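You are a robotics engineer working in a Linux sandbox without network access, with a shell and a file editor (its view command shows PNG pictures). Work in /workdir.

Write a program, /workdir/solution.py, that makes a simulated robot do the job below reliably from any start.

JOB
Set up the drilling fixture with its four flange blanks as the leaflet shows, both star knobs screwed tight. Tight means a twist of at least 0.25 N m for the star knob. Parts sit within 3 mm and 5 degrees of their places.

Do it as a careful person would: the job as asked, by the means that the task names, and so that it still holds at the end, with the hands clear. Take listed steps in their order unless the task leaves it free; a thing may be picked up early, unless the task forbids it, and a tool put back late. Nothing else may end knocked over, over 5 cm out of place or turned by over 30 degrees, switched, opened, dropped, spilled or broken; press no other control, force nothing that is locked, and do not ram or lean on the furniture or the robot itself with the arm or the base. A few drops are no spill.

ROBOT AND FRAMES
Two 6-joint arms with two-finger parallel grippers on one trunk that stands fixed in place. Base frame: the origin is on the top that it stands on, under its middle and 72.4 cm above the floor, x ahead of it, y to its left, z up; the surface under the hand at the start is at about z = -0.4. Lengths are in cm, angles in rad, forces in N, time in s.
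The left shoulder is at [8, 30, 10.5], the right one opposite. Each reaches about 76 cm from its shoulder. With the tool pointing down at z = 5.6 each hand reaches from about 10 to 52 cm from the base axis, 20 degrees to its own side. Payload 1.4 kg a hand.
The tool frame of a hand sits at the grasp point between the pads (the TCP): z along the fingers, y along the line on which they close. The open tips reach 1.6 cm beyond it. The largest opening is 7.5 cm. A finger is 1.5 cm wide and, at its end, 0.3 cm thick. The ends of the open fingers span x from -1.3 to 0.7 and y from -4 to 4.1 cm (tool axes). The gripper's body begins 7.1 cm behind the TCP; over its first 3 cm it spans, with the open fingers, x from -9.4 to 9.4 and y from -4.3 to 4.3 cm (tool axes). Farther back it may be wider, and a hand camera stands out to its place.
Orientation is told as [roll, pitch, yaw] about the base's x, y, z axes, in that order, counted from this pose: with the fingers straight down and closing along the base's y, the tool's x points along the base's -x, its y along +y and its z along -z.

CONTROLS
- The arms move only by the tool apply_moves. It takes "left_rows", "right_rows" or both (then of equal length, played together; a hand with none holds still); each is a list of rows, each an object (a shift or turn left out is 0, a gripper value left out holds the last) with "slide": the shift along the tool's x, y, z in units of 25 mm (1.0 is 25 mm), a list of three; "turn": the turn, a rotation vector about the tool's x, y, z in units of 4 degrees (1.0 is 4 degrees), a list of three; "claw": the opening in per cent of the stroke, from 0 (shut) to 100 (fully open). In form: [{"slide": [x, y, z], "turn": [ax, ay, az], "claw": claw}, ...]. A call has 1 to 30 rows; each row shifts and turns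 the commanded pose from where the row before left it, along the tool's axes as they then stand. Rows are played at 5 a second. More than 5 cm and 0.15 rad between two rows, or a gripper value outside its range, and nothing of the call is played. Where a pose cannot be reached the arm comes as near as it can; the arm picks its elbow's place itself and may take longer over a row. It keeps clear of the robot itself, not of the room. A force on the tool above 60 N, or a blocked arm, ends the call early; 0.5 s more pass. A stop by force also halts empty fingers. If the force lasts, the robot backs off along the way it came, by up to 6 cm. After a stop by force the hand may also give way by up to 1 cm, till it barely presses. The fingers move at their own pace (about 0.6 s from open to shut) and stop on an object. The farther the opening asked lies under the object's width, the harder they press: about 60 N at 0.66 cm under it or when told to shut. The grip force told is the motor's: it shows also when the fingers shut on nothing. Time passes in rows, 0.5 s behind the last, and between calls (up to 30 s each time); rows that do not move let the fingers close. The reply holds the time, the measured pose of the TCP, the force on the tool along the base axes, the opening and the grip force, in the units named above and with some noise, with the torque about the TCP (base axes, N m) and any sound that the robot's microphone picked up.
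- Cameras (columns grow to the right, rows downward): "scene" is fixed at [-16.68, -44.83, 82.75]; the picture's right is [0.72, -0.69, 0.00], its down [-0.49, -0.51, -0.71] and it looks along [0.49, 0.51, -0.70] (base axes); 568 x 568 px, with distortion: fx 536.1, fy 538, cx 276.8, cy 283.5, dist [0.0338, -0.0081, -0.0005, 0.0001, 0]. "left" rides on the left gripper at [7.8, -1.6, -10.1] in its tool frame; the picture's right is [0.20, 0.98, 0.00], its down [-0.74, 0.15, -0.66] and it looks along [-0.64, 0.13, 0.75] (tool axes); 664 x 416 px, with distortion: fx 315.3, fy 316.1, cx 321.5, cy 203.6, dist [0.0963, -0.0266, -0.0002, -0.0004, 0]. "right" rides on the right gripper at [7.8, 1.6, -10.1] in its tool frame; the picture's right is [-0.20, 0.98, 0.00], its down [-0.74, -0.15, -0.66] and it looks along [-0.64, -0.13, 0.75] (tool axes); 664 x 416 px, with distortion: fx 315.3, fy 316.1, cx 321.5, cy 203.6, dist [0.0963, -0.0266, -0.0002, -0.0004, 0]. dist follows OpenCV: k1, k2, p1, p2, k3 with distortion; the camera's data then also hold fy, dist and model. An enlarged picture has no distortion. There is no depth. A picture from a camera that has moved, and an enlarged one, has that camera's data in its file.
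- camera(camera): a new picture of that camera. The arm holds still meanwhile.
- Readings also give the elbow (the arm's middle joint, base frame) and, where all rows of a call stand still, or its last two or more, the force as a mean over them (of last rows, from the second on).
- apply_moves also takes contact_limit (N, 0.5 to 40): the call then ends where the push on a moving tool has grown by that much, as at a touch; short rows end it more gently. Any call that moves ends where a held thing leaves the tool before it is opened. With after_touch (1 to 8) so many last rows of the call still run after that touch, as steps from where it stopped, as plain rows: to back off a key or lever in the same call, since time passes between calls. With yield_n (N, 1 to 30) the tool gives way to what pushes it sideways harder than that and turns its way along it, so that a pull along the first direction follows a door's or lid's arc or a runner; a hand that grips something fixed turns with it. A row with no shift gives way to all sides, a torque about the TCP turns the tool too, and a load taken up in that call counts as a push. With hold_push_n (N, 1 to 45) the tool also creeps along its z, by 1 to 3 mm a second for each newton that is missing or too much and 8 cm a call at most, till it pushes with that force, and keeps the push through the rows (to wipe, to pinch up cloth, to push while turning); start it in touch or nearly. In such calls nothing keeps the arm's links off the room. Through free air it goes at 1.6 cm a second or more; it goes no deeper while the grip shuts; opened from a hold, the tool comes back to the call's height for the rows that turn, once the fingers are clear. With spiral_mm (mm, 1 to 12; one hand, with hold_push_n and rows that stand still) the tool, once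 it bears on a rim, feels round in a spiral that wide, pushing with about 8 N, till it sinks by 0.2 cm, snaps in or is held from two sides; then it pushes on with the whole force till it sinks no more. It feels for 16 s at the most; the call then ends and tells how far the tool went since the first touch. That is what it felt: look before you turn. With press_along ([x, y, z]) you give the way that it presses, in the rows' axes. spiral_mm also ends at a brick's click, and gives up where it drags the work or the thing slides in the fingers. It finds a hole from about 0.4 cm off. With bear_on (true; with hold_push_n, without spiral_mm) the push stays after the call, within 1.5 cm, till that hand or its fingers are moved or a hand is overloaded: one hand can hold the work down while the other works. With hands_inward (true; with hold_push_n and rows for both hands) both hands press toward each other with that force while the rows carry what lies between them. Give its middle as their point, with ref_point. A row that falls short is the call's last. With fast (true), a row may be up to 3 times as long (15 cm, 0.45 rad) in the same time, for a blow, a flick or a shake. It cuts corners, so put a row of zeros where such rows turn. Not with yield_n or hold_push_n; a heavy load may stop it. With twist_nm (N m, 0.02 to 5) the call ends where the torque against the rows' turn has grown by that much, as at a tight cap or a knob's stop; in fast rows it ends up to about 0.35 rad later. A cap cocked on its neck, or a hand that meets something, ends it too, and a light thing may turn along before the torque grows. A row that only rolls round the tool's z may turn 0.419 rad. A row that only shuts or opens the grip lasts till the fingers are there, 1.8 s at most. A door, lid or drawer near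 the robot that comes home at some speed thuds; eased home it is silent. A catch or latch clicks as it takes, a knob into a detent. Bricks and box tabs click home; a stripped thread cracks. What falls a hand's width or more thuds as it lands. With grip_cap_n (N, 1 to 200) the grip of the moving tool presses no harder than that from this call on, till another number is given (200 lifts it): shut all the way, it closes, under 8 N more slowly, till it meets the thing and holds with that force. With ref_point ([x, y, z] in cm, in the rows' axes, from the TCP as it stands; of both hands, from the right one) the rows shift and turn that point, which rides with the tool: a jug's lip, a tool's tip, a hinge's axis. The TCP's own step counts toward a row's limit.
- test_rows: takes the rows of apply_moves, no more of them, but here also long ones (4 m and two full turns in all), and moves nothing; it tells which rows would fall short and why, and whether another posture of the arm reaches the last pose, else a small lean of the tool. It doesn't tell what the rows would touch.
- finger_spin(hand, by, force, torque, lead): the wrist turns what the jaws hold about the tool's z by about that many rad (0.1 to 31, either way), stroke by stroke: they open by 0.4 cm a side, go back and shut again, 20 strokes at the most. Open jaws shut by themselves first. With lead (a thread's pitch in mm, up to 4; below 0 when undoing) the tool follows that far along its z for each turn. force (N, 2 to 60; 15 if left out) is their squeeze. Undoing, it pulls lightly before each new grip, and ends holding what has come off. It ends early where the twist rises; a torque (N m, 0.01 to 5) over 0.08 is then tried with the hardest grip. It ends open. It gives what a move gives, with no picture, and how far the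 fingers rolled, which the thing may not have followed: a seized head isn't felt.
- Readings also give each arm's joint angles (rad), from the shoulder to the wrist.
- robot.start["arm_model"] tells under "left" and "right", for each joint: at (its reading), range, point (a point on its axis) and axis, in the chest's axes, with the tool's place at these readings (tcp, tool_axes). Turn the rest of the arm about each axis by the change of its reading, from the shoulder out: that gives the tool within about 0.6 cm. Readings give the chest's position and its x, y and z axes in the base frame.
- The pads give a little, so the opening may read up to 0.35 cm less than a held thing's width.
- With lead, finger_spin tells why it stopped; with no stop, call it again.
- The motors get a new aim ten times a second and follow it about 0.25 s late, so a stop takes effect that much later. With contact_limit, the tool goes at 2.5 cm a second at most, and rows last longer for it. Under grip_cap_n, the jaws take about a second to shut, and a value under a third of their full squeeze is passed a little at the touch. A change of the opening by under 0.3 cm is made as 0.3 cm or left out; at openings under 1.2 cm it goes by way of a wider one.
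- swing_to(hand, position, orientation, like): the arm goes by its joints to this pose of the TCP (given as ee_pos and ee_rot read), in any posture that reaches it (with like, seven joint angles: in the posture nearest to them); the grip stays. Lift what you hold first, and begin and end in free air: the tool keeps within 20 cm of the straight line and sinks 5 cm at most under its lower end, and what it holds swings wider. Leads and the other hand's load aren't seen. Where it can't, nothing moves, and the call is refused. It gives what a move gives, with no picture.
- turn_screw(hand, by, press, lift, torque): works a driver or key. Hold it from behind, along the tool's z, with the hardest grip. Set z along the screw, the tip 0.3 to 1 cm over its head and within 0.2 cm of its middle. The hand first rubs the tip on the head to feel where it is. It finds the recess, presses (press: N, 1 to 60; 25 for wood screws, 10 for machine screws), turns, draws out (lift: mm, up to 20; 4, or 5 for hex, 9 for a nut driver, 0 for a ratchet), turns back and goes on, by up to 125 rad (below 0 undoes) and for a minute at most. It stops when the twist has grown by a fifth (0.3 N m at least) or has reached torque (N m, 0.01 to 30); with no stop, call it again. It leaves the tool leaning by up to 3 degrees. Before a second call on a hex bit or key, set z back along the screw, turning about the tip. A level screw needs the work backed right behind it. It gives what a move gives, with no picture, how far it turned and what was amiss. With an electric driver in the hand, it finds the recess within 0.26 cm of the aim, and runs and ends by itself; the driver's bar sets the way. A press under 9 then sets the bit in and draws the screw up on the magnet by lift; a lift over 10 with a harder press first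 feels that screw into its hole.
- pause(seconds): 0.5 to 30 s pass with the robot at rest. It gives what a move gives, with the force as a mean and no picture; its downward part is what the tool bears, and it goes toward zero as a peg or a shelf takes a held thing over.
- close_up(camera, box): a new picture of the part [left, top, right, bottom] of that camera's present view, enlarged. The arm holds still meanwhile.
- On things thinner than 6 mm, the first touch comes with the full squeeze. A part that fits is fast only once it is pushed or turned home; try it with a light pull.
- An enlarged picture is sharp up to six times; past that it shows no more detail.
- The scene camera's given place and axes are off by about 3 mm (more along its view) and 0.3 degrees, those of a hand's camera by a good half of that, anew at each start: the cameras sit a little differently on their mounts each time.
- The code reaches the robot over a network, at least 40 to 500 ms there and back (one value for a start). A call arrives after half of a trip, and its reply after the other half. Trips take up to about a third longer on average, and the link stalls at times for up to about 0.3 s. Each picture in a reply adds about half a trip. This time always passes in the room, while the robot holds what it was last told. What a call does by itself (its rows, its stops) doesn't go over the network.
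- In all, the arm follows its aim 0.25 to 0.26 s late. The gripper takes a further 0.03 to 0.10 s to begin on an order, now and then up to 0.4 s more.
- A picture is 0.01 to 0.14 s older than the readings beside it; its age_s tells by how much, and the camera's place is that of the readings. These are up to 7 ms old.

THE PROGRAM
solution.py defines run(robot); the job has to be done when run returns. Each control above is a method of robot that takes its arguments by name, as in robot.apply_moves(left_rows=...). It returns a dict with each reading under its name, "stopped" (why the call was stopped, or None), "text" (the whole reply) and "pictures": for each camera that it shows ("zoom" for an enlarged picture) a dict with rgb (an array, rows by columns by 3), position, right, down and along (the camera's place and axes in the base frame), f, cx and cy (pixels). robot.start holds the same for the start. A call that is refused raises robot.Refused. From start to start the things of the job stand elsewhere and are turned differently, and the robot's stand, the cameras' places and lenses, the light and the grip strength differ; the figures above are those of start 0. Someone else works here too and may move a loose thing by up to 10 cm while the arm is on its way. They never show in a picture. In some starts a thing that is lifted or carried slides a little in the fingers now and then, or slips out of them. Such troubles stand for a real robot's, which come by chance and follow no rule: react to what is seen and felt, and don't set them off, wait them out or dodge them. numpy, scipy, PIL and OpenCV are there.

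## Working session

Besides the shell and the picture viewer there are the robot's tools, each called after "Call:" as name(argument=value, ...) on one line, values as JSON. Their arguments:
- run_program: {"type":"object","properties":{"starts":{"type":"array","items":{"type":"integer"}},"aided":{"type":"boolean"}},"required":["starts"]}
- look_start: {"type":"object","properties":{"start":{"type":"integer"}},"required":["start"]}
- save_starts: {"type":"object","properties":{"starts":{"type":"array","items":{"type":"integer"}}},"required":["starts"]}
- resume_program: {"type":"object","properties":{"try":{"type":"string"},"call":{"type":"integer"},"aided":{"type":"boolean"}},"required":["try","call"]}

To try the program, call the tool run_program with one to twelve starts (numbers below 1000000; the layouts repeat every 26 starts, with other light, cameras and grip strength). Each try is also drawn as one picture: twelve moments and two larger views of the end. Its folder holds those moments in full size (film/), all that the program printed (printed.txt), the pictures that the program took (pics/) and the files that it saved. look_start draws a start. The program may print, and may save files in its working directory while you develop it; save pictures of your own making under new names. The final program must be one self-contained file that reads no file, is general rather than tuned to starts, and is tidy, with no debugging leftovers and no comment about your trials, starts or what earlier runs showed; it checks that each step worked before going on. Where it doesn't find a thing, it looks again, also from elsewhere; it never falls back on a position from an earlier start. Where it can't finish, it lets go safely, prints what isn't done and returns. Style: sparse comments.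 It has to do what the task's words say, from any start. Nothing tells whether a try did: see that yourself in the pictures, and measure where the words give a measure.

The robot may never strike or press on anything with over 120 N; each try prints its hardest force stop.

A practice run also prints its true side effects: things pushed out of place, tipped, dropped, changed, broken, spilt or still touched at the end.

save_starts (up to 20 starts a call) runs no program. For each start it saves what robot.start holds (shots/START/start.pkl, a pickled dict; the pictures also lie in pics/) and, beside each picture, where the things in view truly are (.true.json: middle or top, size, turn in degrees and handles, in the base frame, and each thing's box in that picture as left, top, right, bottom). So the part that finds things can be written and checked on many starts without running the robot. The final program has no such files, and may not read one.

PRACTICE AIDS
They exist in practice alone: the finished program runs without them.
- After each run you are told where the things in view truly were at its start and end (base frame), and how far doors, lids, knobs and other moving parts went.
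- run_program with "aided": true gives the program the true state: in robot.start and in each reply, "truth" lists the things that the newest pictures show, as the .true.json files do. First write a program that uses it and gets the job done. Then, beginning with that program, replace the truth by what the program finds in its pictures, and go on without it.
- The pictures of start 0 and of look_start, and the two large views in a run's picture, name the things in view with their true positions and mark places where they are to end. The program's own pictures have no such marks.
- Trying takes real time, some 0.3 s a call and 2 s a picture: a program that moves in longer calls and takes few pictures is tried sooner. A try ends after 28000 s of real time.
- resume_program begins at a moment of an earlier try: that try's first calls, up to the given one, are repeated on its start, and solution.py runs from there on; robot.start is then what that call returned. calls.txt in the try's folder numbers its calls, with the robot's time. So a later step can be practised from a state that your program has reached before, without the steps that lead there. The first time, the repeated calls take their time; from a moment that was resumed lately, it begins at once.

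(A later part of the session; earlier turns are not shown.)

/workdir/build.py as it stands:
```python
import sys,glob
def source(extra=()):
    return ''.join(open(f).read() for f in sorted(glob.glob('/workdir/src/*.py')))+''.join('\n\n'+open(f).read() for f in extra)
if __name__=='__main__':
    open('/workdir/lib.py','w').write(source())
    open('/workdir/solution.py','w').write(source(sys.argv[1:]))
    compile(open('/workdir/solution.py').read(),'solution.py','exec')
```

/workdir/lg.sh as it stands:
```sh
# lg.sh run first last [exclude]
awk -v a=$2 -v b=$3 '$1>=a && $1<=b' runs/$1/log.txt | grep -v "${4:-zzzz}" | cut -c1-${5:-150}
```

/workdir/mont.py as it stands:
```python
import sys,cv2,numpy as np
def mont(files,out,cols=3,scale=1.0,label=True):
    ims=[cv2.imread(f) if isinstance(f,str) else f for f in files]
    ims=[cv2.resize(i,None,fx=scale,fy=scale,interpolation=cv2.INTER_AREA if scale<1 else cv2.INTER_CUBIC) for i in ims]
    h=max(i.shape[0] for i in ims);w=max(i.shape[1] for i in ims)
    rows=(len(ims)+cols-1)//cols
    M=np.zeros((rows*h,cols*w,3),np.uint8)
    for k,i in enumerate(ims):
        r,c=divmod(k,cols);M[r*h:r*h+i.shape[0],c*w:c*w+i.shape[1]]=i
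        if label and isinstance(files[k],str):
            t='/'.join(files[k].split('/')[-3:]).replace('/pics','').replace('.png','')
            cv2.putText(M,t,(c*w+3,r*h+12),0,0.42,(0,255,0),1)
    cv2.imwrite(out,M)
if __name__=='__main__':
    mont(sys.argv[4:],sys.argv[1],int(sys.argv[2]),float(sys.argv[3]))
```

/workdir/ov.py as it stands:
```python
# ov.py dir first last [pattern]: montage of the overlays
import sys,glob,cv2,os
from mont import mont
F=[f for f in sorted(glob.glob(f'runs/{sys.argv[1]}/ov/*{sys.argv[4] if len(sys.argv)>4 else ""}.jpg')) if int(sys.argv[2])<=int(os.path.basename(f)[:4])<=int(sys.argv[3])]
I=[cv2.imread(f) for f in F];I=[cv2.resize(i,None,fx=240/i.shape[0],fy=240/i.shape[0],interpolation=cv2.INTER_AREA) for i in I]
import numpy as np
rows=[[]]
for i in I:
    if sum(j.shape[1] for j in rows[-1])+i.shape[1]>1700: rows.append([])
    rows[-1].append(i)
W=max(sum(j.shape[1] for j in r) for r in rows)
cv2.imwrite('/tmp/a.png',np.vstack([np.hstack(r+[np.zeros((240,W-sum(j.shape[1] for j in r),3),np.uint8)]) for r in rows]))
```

```bash
cd /workdir; python mont.py /tmp/b.png 4 0.7 runs/026_start{2,5,9}/end.jpg; ./lg.sh 026_start13 0 330 "plate\|travel\|settle" 125 | head -70
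```

```text
47 88s SURVEY missing [] real 135
49 88s PICK pin left 35. 34.7 2.3; lean 7 w 3.1 price 1.9 -> -7. 4.5 0.5;
51 120s   spot pin 0.87 1.00 moved -0.11 0.37 0.04; tilt 1 low -0.06
53 122s   spot pin 0.86 1.00 moved -0.01 0.09 -0.1 ; tilt 1 low -0.16
60 132s   held 0.69 0.73 change 0. -0.1 -0.8 1.4 0.3 -0.5; vs plan 0.6 -0.1 -0.4; open 3.1
62 135s   held 0.61 0.74 change 0. -0. 0. 0.1 0.1 -0. ; vs plan 0.6 -0.1 -0.4; open 3.1
66 137s   held 0.62 0.74 change 0.1 -0.1 -0.1 0.1 0. -0. ; vs plan 0.7 -0.2 -0.5; open 3.1
71 142s   lowered 0.99 0.2 0.1 2.5 -0.2 -1. 0. ; F [-2.0, 0.2, 0.4]
72 144s   lowered 0.65 0.1 -0.1 7.5 -0.4 -1.5 0. ; F [-1.1, -0.5, 1.3]
75 146s   held 0.49 0.73 change 0.2 0. -0.3 -0.1 -0. 0. ; vs plan 0.8 -0.2 -0.8; open 3.1
75 146s   SEATED pin 0. -0.2 -1.1 0.1 -0.1 0. ; F [5.0, -2.4, 2.6]
79 150s   DONE pin 0.76 1.00 -0.2 0.2 0. -0.1 0.3 0. ;
79 150s PICK pin left 40.8 31.4 2.3; lean 7 w 3.1 price 1.9 -> 7. 4.5 0.5;
82 157s   spot pin 0.04 0.98 moved -0.23 0.47 -0.06; tilt 4 low -0.20
82 157s PRINT Trying again: the pin is not where it was
82 157s PICK pin left 40.1 39.9 2.3; lean 7 w 3.1 price 1.9 -> 7. 4.5 0.5;
84 169s   spot pin 0.66 1.00 moved -0.02 -0.18 -0.14; tilt 2 low -0.24
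86 172s   spot pin 0.63 1.01 moved 0.01 -0.06 -0.08; tilt 1 low -0.31
90 177s   held 0.41 0.73 change -0.3 0.4 -1. -0.3 -0.2 0.1; vs plan -0.3 0.4 -0.7; open 3.07
92 182s   held 0.40 0.73 change -0.1 0.1 0.1 -0.2 -0.3 0.1; vs plan -0.4 0.5 -0.6; open 3.07
96 184s   held 0.44 0.72 change 0.1 0. -0.1 -0.2 0.2 0.1; vs plan -0.2 0.5 -0.7; open 3.07
101 190s   lowered 0.78 0.6 -0.2 3.5 0.3 -0.3 0. ; F [0.1, 0.4, 2.0]
104 192s   held 0.39 0.73 change 0.1 -0. -0.1 -0. 0.1 0. ; vs plan -0.1 0.5 -0.8; open 3.07
107 196s   held 0.39 0.72 change 0.1 0. -0.1 -0.2 0.2 0.1; vs plan -0. 0.5 -0.9; open 3.07
111 204s   held 0.38 0.72 change -0. -0. 0. 0.1 0.1 -0. ; vs plan -0. 0.5 -0.9; open 3.07
115 213s   held 0.41 0.72 change 0.1 -0. -0. -0. 0.1 0. ; vs plan 0. 0.5 -0.9; open 3.07
116 215s PRINT Trying again: the pin does not go home
118 218s   held 0.40 0.73 change -0.1 0. -0. 0.2 -0.3 -0.1; vs plan -0.1 0.5 -0.9; open 3.07
123 226s   spot pin 0.63 1.00 moved 0.01 0.01 0.18; tilt 2 low 0.55
123 226s PICK pin left 13.7 -6.3 2.8; lean 7 w 3.1 price 1.9 -> 7. -4.5 0.5;
125 233s   spot pin 0.62 1.00 moved -0.16 -0.05 0.02; tilt 2 low 0.57
127 235s   spot pin 0.61 1.00 moved -0.03 0.03 -0.25; tilt 2 low 0.32
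131 241s   held 0.41 0.73 change -0.3 0.4 -1.1 -0. -1.1 0. ; vs plan 0.4 0.4 -0.3; open 3.07
133 244s   held 0.40 0.72 change 0. -0. -0.1 0. -0.1 -0. ; vs plan 0.5 0.3 -0.4; open 3.07
137 246s   held 0.43 0.72 change 0.1 -0. -0.1 0.1 0. -0. ; vs plan 0.6 0.3 -0.5; open 3.07
144 253s   lowered 0.87 0.2 -0.2 2.7 -0.5 -0.8 -0. ; F [-1.1, 1.9, 1.8]
145 255s   lowered 0.63 0. -0.3 3. -0.5 -0.8 -0. ; F [-1.2, 1.3, 4.3]
149 258s   held 0.40 0.72 change -0.1 0.1 0.2 -0.1 -0. 0. ; vs plan 0.4 0.4 -0.3; open 3.07
158 267s   lowered 0.83 0.3 -0.1 2.9 -1. -0.8 -0. ; F [-1.6, 1.8, 2.3]
159 269s   lowered 0.61 0.3 0.1 3.2 -1.1 -0.8 -0. ; F [-2.3, 1.0, 3.7]
162 271s   held 0.44 0.73 change -0.1 0. 0.1 0.1 0. -0. ; vs plan 0.4 0.4 -0.2; open 3.07
165 275s   held 0.35 0.73 change 3.1 -0.7 -0.5 1.1 11. -0.8; vs plan 3.5 -0.3 -0.7; open 3.07
169 283s   held 0.34 0.73 change 1.6 0.3 -2.2 -0.6 0.8 0.5; vs plan 5.1 -0. -2.9; open 3.07
173 292s   held 0.36 0.73 change 0.5 -0.2 0.6 0.1 4.8 -0.5; vs plan 5.5 -0.2 -2.4; open 3.07
174 295s PRINT Trying again: the pin does not go home
176 298s PRINT Trying again: the pin does not show between the fingers
178 301s   held 0.37 0.74 change -0.2 0.7 1.1 -0.6 1.3 0.2; vs plan 5.4 0.5 -1.2; open 3.07
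183 309s   spot pin 0.67 1.00 moved -0.07 0.03 -0.27; tilt 2 low -0.21
183 309s PICK pin left 27.7 29.3 2.3; lean 7 w 3.1 price 1.9 -> -7. -4.5 0.5;
185 315s   spot pin 0.67 1.00 moved -0.18 0.04 -0.13; tilt 1 low -0.34
187 317s   spot pin 0.64 1.00 moved 0.01 -0.06 -0.06; tilt 2 low -0.40
191 323s   held 0.40 0.73 change -0.3 0.6 0.3 -0.6 -0.3 0.1; vs plan -0. 0.6 -0.6; open 3.07
193 326s   held 0.40 0.73 change 0.6 0.1 -0.7 -0.5 0.4 0.2; vs plan 0.6 0.7 -1.3; open 3.07
197 328s   held 0.40 0.72 change 0.1 -0. -0.2 -0.1 0.1 0. ; vs plan 0.7 0.7 -1.4; open 3.07
200 332s   lowered 0.99 0.1 -0.6 2. -0.4 -1.1 -0. ; F [-2.5, 0.4, 2.3]
201 334s   lowered 0.70 -0. -0.7 2.2 -0.5 -1.2 0. ; F [-2.8, 0.1, 4.7]
205 337s   held 0.37 0.72 change 0. 0. -0.1 0. 0.1 -0. ; vs plan 0.7 0.7 -1.5; open 3.07
210 344s   lowered 1.21 0.4 -0.5 2.6 -0.4 -1.4 -0. ; F [-2.2, -0.1, 2.3]
211 346s   lowered 0.64 0.5 -0.4 2.6 -0.5 -1.5 -0. ; F [-2.2, 0.4, 5.7]
215 348s   held 0.39 0.72 change -0.1 0. 0.1 0. -0.1 -0. ; vs plan 0.7 0.7 -1.4; open 3.07
222 356s   lowered 1.01 0.9 -1. 2.4 0. -0.6 -0. ; F [-2.8, -0.3, 2.7]
223 358s   lowered 0.66 0.8 -0.7 2.4 -0.1 -0.8 0. ; F [-2.7, 0.9, 5.5]
227 361s   held 0.41 0.73 change 0.3 -1.1 0.1 -0.2 -0. 0.1; vs plan 0.6 0.8 -1.3; open 3.07
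230 365s   lowered 1.15 1.4 -0.9 2.7 -0.7 -1.2 0. ; F [-3.1, 1.8, 2.7]
231 367s   lowered 0.63 1.3 -0.6 2.8 -0.8 -1.4 0. ; F [-3.9, 1.5, 4.1]
235 370s   held 0.37 0.71 change 0.8 0.9 -0.4 0.2 0.4 -0.1; vs plan 0.9 0.6 -1.7; open 3.07
246 381s   lowered 1.12 0.3 0.2 2.8 0.1 -0.7 0. ; F [-1.8, 0.3, 2.5]
247 383s   lowered 0.62 0.4 0.3 2.9 0.1 -0.7 0. ; F [-1.9, 1.3, 5.2]
251 386s   held 0.39 0.72 change -1.4 -0.5 0.3 -0.1 -0.4 0. ; vs plan 0.6 0.8 -1.6; open 3.07
258 393s   lowered 1.04 0.8 -0.3 2.5 -0.6 -1.3 0. ; F [-2.3, 0.5, 2.2]
```

View /tmp/b.png

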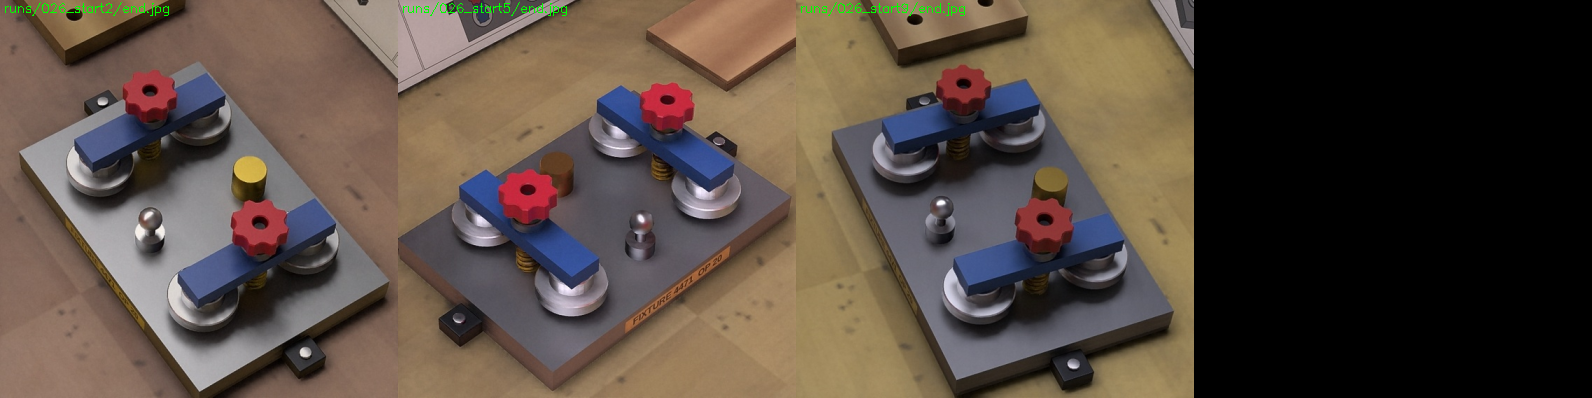

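```bash
cd /workdir && python ov.py 026_start13 50 133; for n in 2 5 9; do grep -B12 "does not go home" runs/026_start$n/log.txt | cut -c1-130 | grep -v travel; echo; done
```

```text
180 285s     plate 0.85 115 corr -1.1 -0.6 -0.3; off 0.8 0.8 -1.4 0.2 -0.1 -0. ;
182 287s     plate 0.82 112 corr -0.1 0.8 1.4; off 0.4 0.2 -0.8 0.2 -0.3 -0. ;
184 288s     plate 0.82 117 corr 0.2 -0.1 -0.1; off -1. -0.7 -6.4 -0.1 0.3 0. ;
185 291s   lowered 1.14 -0.3 0.8 9.2 0.8 -1. 0. ; F [-2.6, -2.6, -1.2]
187 293s     plate 0.81 112 corr 2.2 0.1 -0.6; off 0.1 -0. 12. 0.3 -0.1 0. ;
188 293s   held 0.58 0.73 change 0.1 0. -0.2 0. -0. -0. ; vs plan 1.1 0.1 -2. ; open 3.07
190 296s     plate 0.82 112 corr -1.5 0. -1.8; off 0.1 -0.2 11.9 0.2 0.2 -0. ;
191 296s   held 0.58 0.73 change -0. 0. -0. 0. -0. -0.; vs plan 1.1 0.1 -2. ; open 3.07
194 303s     plate 0.82 112 corr 0.9 0.4 -1.4; off 0.2 -0.4 11.8 -0.6 -0.3 0. ;
195 303s   held 0.60 0.73 change -0.1 0. 0.1 -0.1 -0.1 0. ; vs plan 1. 0.1 -2. ; open 3.07
198 312s     plate 0.81 111 corr -0.4 -0.3 -0.6; off -0. -0.5 11.6 -1.8 -0.7 0. ;
199 312s   held 0.56 0.73 change 0.1 0. -0. 0. 0. -0. ; vs plan 1.1 0.1 -2. ; open 3.07
200 314s PRINT Trying again: the pin does not go home

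208 434s     plate 0.94 161 corr 0.2 0. -0. ; off 0.5 -3. -2.6 -1.7 0.3 0. ;
210 436s     plate 0.94 159 corr 0.1 -0. 0.1; off 0.7 -2.8 -2.6 -2.1 0.8 0. ;
212 438s     plate 0.93 161 corr 0. 0. 0.1; off -1. -2.7 -4.3 -1.8 1.4 0. ;
213 441s   lowered 0.93 0.2 0.4 4.8 0.9 0.2 -0. ; F [-0.2, -0.4, 0.5]
215 443s     plate 0.93 146 corr 0.5 -0.7 -0.5; off -0.1 -0.3 10.5 0.6 0. -0. ;
216 443s   held 0.82 0.77 change 0. 0. -0.1 0. -0.1 0. ; vs plan -0. 0.4 -0.4; open 3.08
218 446s     plate 0.93 146 corr 0.2 0.2 -0.1; off -0. -0.3 10.4 0.5 -0. -0. ;
219 446s   held 0.82 0.77 change 0. -0. 0. 0. 0. 0.; vs plan -0. 0.4 -0.4; open 3.08
222 454s     plate 0.92 148 corr -0.4 0.2 -0.4; off -0.2 -0.2 10.5 -0. 1.6 0. ;
223 454s   held 0.79 0.77 change 0. -0. -0.1 0. -0. 0. ; vs plan 0. 0.4 -0.5; open 3.07
226 463s     plate 0.92 153 corr 0.6 0.6 -0. ; off -0.2 0.7 9.5 1.4 1.5 0. ;
227 463s   held 0.81 0.78 change -0.4 0. -0.2 -0. -1.3 -0. ; vs plan -0.4 0.4 -0.7; open 3.07
228 465s PRINT Trying again: the pin does not go home

86 183s     plate 0.87 244 corr 0.4 -0.7 0.6; off 0.7 -0.4 -2.6 -0.2 -0.2 0. ;
87 183s   held 0.62 0.73 change -0.1 -0. 0. 0. -0.1 -0. ; vs plan -0.3 0.2 -2.4; open 3.11
89 185s     plate 0.88 239 corr -0.3 0.7 -0.2; off -0.9 1. -2.5 0.2 0.2 0. ;
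90 188s   lowered 0.75 0.9 0.2 3.7 -0.6 -0.4 0. ; F [-1.5, 1.9, 0.3]
92 190s     plate 0.87 225 corr -0. -0. -0.; off -0.1 0.2 12. -0.2 -0.1 -0. ;
93 190s   held 0.51 0.73 change -0.1 -0. 0.2 0.1 0. -0.1; vs plan -0.4 0.2 -2.2; open 3.11
95 193s     plate 0.87 223 corr -0.2 0.1 -0.5; off -0.3 0.3 12.5 0.1 -0.1 -0. ;
96 193s   held 0.49 0.73 change 0.2 0. -0.2 -0.2 0.1 0.1; vs plan -0.3 0.2 -2.4; open 3.11
99 200s     plate 0.88 221 corr -0.7 1. -0. ; off 0.1 0.1 12.1 0.7 -0.4 -0. ;
100 200s   held 0.44 0.73 change -0.1 -0. 0.1 0.1 0. -0. ; vs plan -0.4 0.2 -2.3; open 3.11
103 208s     plate 0.88 221 corr -0.1 0.5 -0.1; off -0.2 0.1 12.2 0.8 0.2 0. ;
104 208s   held 0.49 0.73 change 0. 0. -0. -0. 0. 0.; vs plan -0.3 0.2 -2.3; open 3.11
105 211s PRINT Trying again: the pin does not go home
```

View /tmp/a.png

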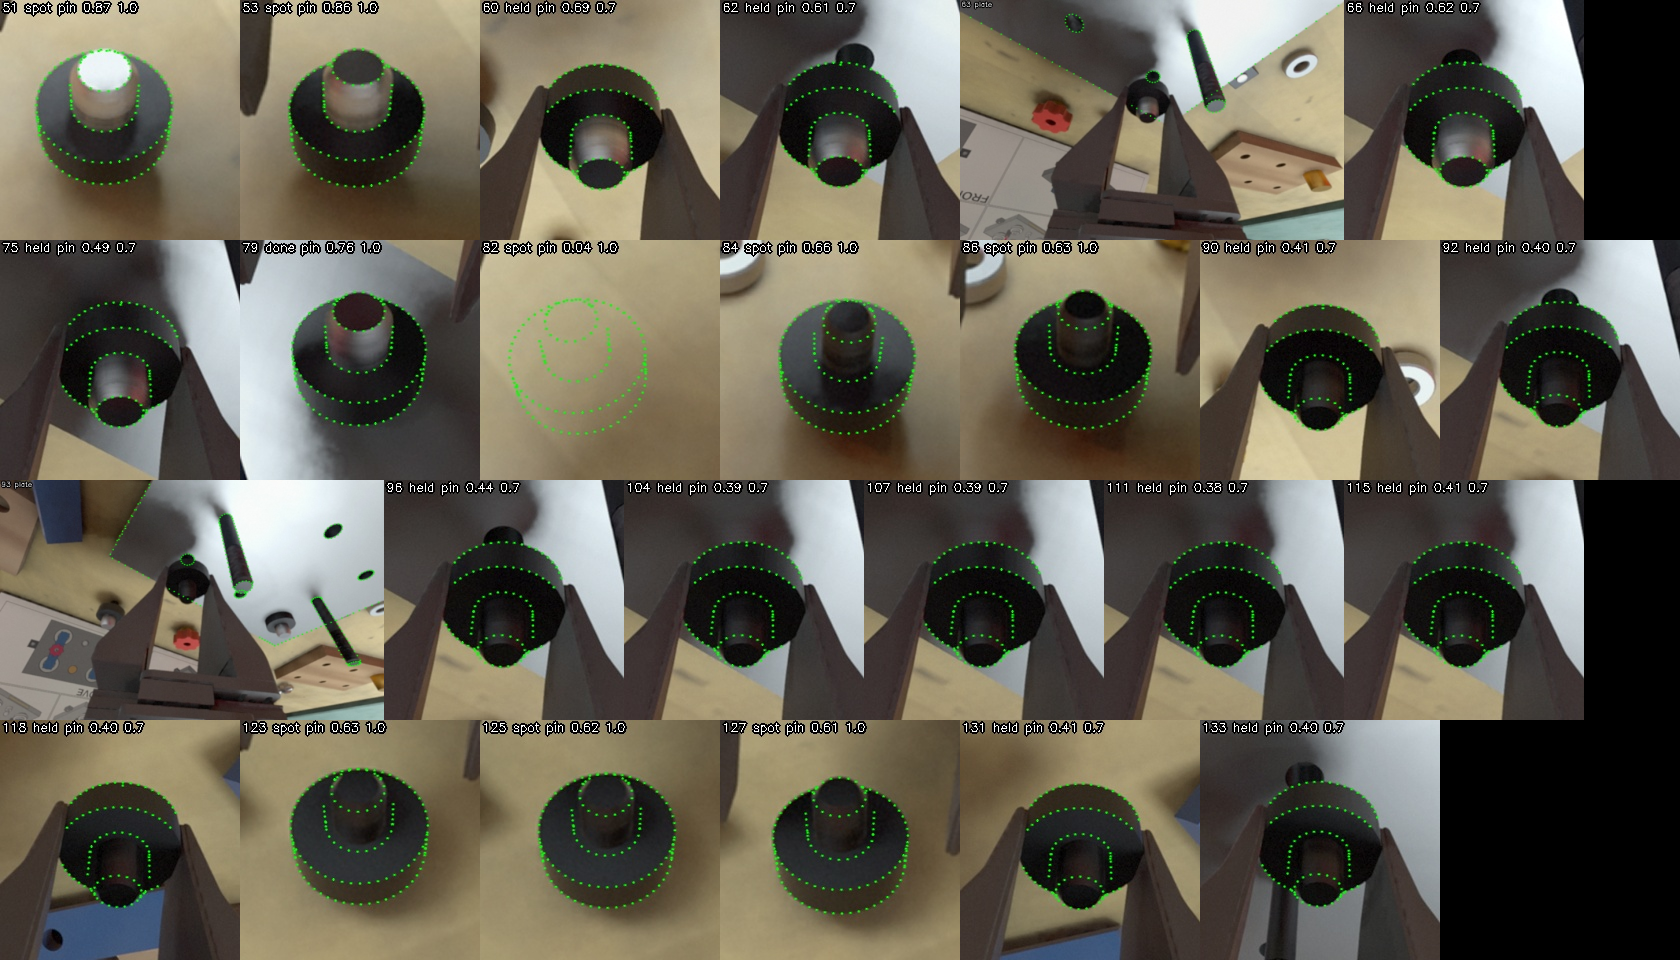

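```bash
cd /workdir && g(){ grep -B$3 "$2" runs/026_start$1/log.txt | cut -c1-130; echo; }; g 2 "plate does not show" 4; g 2 "not get there" 4; g 5 "not get there" 4; g 5 "is not where" 3; g 9 "fell short" 4; grep PICK runs/026_start5/log.txt | head -9 | cut -c1-110;  grep "PICK puck" runs/026_start9/log.txt; grep "REACH\|swing\|STOP" runs/026_start2/log.txt | tail -42 | cut -c1-110
```

```text
141 234s   held 0.68 0.72 change 0.4 -0. -1.8 -0.1 0. 0. ; vs plan 0.8 -0. -0.7; open 3.07
142 237s   travel right lag 1. 19. 3. 8. 3. -3.;
143 237s   held 0.57 0.72 change 0.1 0.1 -0.1 -0.1 0.1 0.1; vs plan 0.9 0.1 -0.7; open 3.07
144 237s     plate None corr 0. 0. 0.; off -2.2 -1. -12.9 -0.1 0.1 -0. ;
145 239s PRINT Trying again: the plate does not show

994 1596s   swing 1.57 twist 0.16 4.0 [-4.5, -6.1, 0.4] off 1.8 2.5 -2.4 -0.4 0.7 -0.3;
999 1607s   travel right lag 0. 8. 8. 42. -5. 17.;
1000 1607s     plate 0.91 79 corr 4.8 -0.9 2. ;
1001 1607s   DONE knob 0.72 0.94 1.1 0.5 0.3 -0.6 0.3 2. ;
1006 1616s PRINT Trying again: the right hand does not get there

687 1158s   travel left lag 3. -29. 15. -13. 7. 10.;
688 1164s   travel right lag -3. 21. -8. -21. 9. 17.;
689 1164s   spot knob 0.68 1.01 moved -0.05 0.26 0.43; tilt 3 low 0.35
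691 1166s   spot knob 0.67 0.99 moved -0.13 -0. 0.09; tilt 2 low 0.45
697 1177s PRINT Trying again: the right hand does not get there

135 304s   travel left lag -0. 25. -34. 21. 15. -7.;
136 310s   travel right lag -6. 14. -19. 7. -20. -10.;
138 310s   spot pin 0.22 1.00 moved 0.89 0.02 -0.38; tilt 49 low -0.33
138 310s PRINT Trying again: the pin is not where it was
--
327 614s PICK spring right 27. 7.4 1.1; lean 7 w 1.8 price 0.4 -> 7. 0. 1.5;
328 621s   travel right lag 4. 30. -33. 23. -10. -16.;
330 621s   spot spring 0.04 1.00 moved 0.18 0.29 0.16; tilt 3 low 0.18
330 621s PRINT Trying again: the spring is not where it was

483 777s     plate 0.81 127 corr 0.4 -0.3 0.6;
484 777s   DONE clamp 0.80 0.76 -0.5 -0.9 0.1 -0.6 0.1 0.1;
484 777s PICK clamp left 29.8 -19.9 -0.1; lean 30 w 2.6 price 1.4 -> -7. -0. 3.6;
485 785s   travel right lag 2. 5. -11. 3. 8. 12.;
486 791s PRINT Trying again: the left arm fell short (None)

60 172s PICK pin right 47.8 -9.2 1.4; lean 15 w 3.1 price 2.2 -> 7. 4.5 0.5;
87 214s PICK pin left 53.9 20.1 1.4; lean 15 w 3.1 price 2.3 -> -7. 4.5 0.5;
118 262s PICK pin left 26.9 12.4 1.1; lean -82 w 3.1 price 17.4 -> -23.9 -23.6 -0.2;
134 296s PICK pin right 9.7 11.8 1.1; lean -15 w 3.1 price 3.4 -> -7. -4.5 0.5;
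138 310s PICK pin left 36.6 2.3 1.1; lean -90 w 3.1 price 20.5 -> -24.3 -22.6 -0.2;
155 355s PICK pin right 8.9 14.2 1.1; lean 52 w 3.1 price 14.5 -> -7. -4.5 0.5;
188 402s PICK pin right 10.7 9.6 1.1; lean -45 w 3.1 price 8.0 -> 7. -4.5 0.5;
235 479s PICK pin right 15.6 -7.2 1.2; lean -30 w 3.1 price 4.4 -> 7. -4.5 0.5;
265 518s PICK ball left 43.6 -1.3 2.1; lean 15 w 2.2 price 1.8 -> 0. -4.5 1.2;
230 380s PICK puck left 36.5 27.4 0.2; lean -45 w 2.6 price 16.9 -> -0.1 -25.7 0.2;
247 413s PICK puck left 12.1 12. 0.9; lean 7 w 2.6 price 0.4 -> 0. 4.5 0.6;
919 1416s   swing 0.10 twist 0.07 5.38 [-0.2, -1.5, 2.7] off -0.2 -0.7 -0.7 0.3 -0. -0.2;
920 1417s   swing 0.16 twist 0.01 5.38 [-2.7, 1.2, 1.0] off 0.8 -2.2 -1.2 0.7 -0.2 -0.1;
923 1421s   swing 0.05 twist 0.42 3.98 [-7.7, 2.9, 0.4] off 0. -0.3 -1.6 0.1 -0. -2.4;
924 1423s   swing 0.10 twist 0.49 3.98 [-3.0, 1.5, 0.9] off 2.3 -0.8 -1.8 0.1 0.1 -2.6;
925 1424s   swing 0.16 twist 0.56 3.98 [-6.4, 2.0, 0.8] off 0. -0.7 -1.6 -0. 0.1 -3.3;
926 1425s   swing 0.21 twist 0.57 3.98 [-6.5, 3.9, 0.6] off 1.7 -1.1 -1.9 -0.1 0.1 -3.5;
940 1452s REACH right lean 15 stroke 90 price 8.2 gap 1.03
942 1457s   swing 1.57 twist 0.17 4.0 [-4.5, -4.8, -0.2] off 5.5 2. -1.2 -1.1 1.2 -0.2;
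946 1468s   swing 1.57 twist 0.13 3.98 [-3.0, -3.6, 0.0] off 1.7 2. -1. -0.4 0. -0.9;
950 1478s   swing 1.57 twist 0.14 3.98 [-3.9, -3.7, 0.3] off 0.5 2.3 -1.5 -0.4 0. -0.4;
954 1489s   swing 1.57 twist 0.16 3.98 [-2.1, -3.7, 0.2] off 1.3 1.9 -1.8 -0.6 -0.3 -0.7;
958 1500s   swing 1.57 twist 0.14 3.98 [-4.4, -5.4, -0.2] off 1.2 2.3 -2.2 -0.3 0.2 -0.4;
962 1511s   swing 1.57 twist 0.12 3.98 [-4.2, -4.5, 0.1] off 0.8 2.4 -2.7 -0.4 0.1 -0.5;
966 1521s   swing 1.57 twist 0.11 3.98 [-3.9, -4.7, 1.2] off 2.8 2.4 -2.4 -0.5 0.7 -0.6;
970 1531s   swing 1.57 twist 0.15 3.98 [-4.4, -4.0, 0.6] off 1.2 2.3 -2.1 -0.6 0. -0.9;
974 1542s   swing 1.57 twist 0.15 4.0 [-4.4, -4.4, 0.4] off 0.3 2.4 -4. -0.5 -0.2 -0.4;
978 1553s   swing 1.57 twist 0.15 4.0 [-4.1, -5.7, 0.3] off 0.4 2.2 -1.9 -0.3 0.2 -0.5;
982 1564s   swing 1.57 twist 0.14 4.0 [-3.8, -4.9, 0.8] off 0.7 2.5 -1.7 -0.5 0.3 -0.3;
986 1574s   swing 1.57 twist 0.10 4.0 [-3.2, -5.1, -0.2] off 0.6 2.1 -1.8 -0.4 0.4 -0.6;
990 1585s   swing 1.57 twist 0.11 4.0 [-2.8, -5.2, 0.1] off 1.1 2.6 -1.9 -0.4 0.4 -0.3;
994 1596s   swing 1.57 twist 0.16 4.0 [-4.5, -6.1, 0.4] off 1.8 2.5 -2.4 -0.4 0.7 -0.3;
1012 1626s REACH right lean 7 stroke 135 price 8.1 gap 0.46
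1014 1633s   swing 2.36 twist 0.04 3.98 [1.7, 2.4, -0.2] off 2.1 -2.7 0.6 0.8 1.1 -0.5;
1018 1649s   swing 2.36 twist -0.01 3.98 [-0.4, 1.8, -1.7] off 5.1 -2.8 -4.4 0.2 1.4 -0.6;
1022 1662s   swing 2.36 twist 0.06 3.98 [1.4, 2.4, 0.1] off 3.9 -2.6 -4.3 0.2 1.3 -0.9;
1026 1678s   swing 2.36 twist 0.06 4.0 [2.2, 3.3, 1.2] off 4.9 -2.8 -4. 0.1 1.4 -0.5;
1030 1694s   swing 2.36 twist -0.01 4.0 [0.3, 2.2, -1.5] off 4.7 -3.1 -3.7 0.1 1.5 -0.7;
1034 1709s STOP stopped in row 19 (right hand): the torque grew by the amount asked; the commanded pose is now
1034 1709s   swing 2.36 twist -0.12 4.0 [-1.5, -0.9, -0.1] off 7.1 -3.7 -2.4 -0.5 2.2 -8.4;
1045 1728s REACH right lean 38 stroke 135 price 6.9 gap 0.21
1047 1735s STOP stopped in row 21 (right hand): the torque grew by the amount asked; the commanded pose is now
1047 1735s   swing 2.36 twist 0.01 3.98 [-0.8, 0.8, 0.2] off 2. 0.3 -3.2 -1.2 1.7 -1.1;
1058 1754s REACH right lean 38 stroke 135 price 6.9 gap 0.17
1059 1755s   swing 0.05 twist 0.03 5.38 [5.4, 2.3, 1.5] off -2.4 -0.8 -3.6 0.4 -0.5 -0.7;
1060 1756s   swing 0.10 twist 0.06 5.38 [4.8, 1.8, 1.0] off -2.4 -0.9 -2.4 0.3 -0.3 -0.5;
1061 1758s   swing 0.16 twist 0.10 5.38 [4.2, 0.8, 1.2] off -2.1 0.7 -2.3 0.2 -0.4 -0.4;
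1064 1762s   swing 0.05 twist 0.35 3.98 [6.9, 2.3, 1.0] off -1.6 3.1 0.1 -0.5 -0.3 -0.2;
1065 1764s   swing 0.10 twist 0.35 3.98 [4.9, 2.2, 0.5] off -1.3 3.2 0.4 -0.8 -0.5 -0.8;
1066 1765s   swing 0.16 twist 0.53 3.98 [5.1, 1.6, 0.0] off -1.3 3.4 0.5 -1.3 -0.5 -1.5;
1067 1766s   swing 0.21 twist 0.54 3.98 [5.4, 1.1, -0.1] off -1.1 3.7 0.3 -1.3 -0.5 -1.5;
1068 1767s   swing 0.26 twist 0.59 3.98 [5.3, 0.9, 0.1] off -0.6 3.9 0.1 -1.3 -0.6 -1.6;
1069 1768s   swing 0.31 twist 0.68 3.98 [5.6, 1.6, 0.7] off -0.2 3.7 0. -1.4 -0.6 -1.9;
```

```bash
cd /workdir && ls && wc -l src/*.py exp/*.py
```

```text
build.py
cal.pkl
dev.py
ed.py
exp
lg.sh
lib.py
mont.py
ov.py
pics
runs
shots
solution.py
src
start0
t_a.py
t_b.py
t_cal.py
t_cal2.py
t_cal3.py
t_det.py
t_dim.py
t_dim2.py
t_dim3.py
t_fing.py
t_k.py
t_l.py
t_m.py
t_mv.py
t_plan.py
t_r.py
t_self.py
t_self2.py
t_show.py
t_v.py
tab.py
    94 src/10_base.py
    81 src/20_kin.py
    94 src/25_clear.py
   164 src/30_shapes.py
    43 src/35_parts.py
   174 src/40_view.py
    67 src/50_room.py
    62 src/55_calib.py
    61 src/58_route.py
   317 src/60_arm.py
    73 src/65_find.py
   193 src/70_spot.py
   170 src/75_survey.py
   176 src/80_plan.py
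   254 src/85_handle.py
   121 src/87_knob.py
    88 src/90_job.py
    28 src/95_run.py
    79 exp/dbg.py
     3 exp/e0.py
    41 exp/e1.py
    55 exp/e2.py
    48 exp/e3.py
    47 exp/e4.py
    40 exp/e5.py
    30 exp/e6.py
    11 exp/e7.py
    58 exp/e8.py
    17 exp/e9.py
    18 exp/full.py
    21 exp/state.py
  2728 total
```

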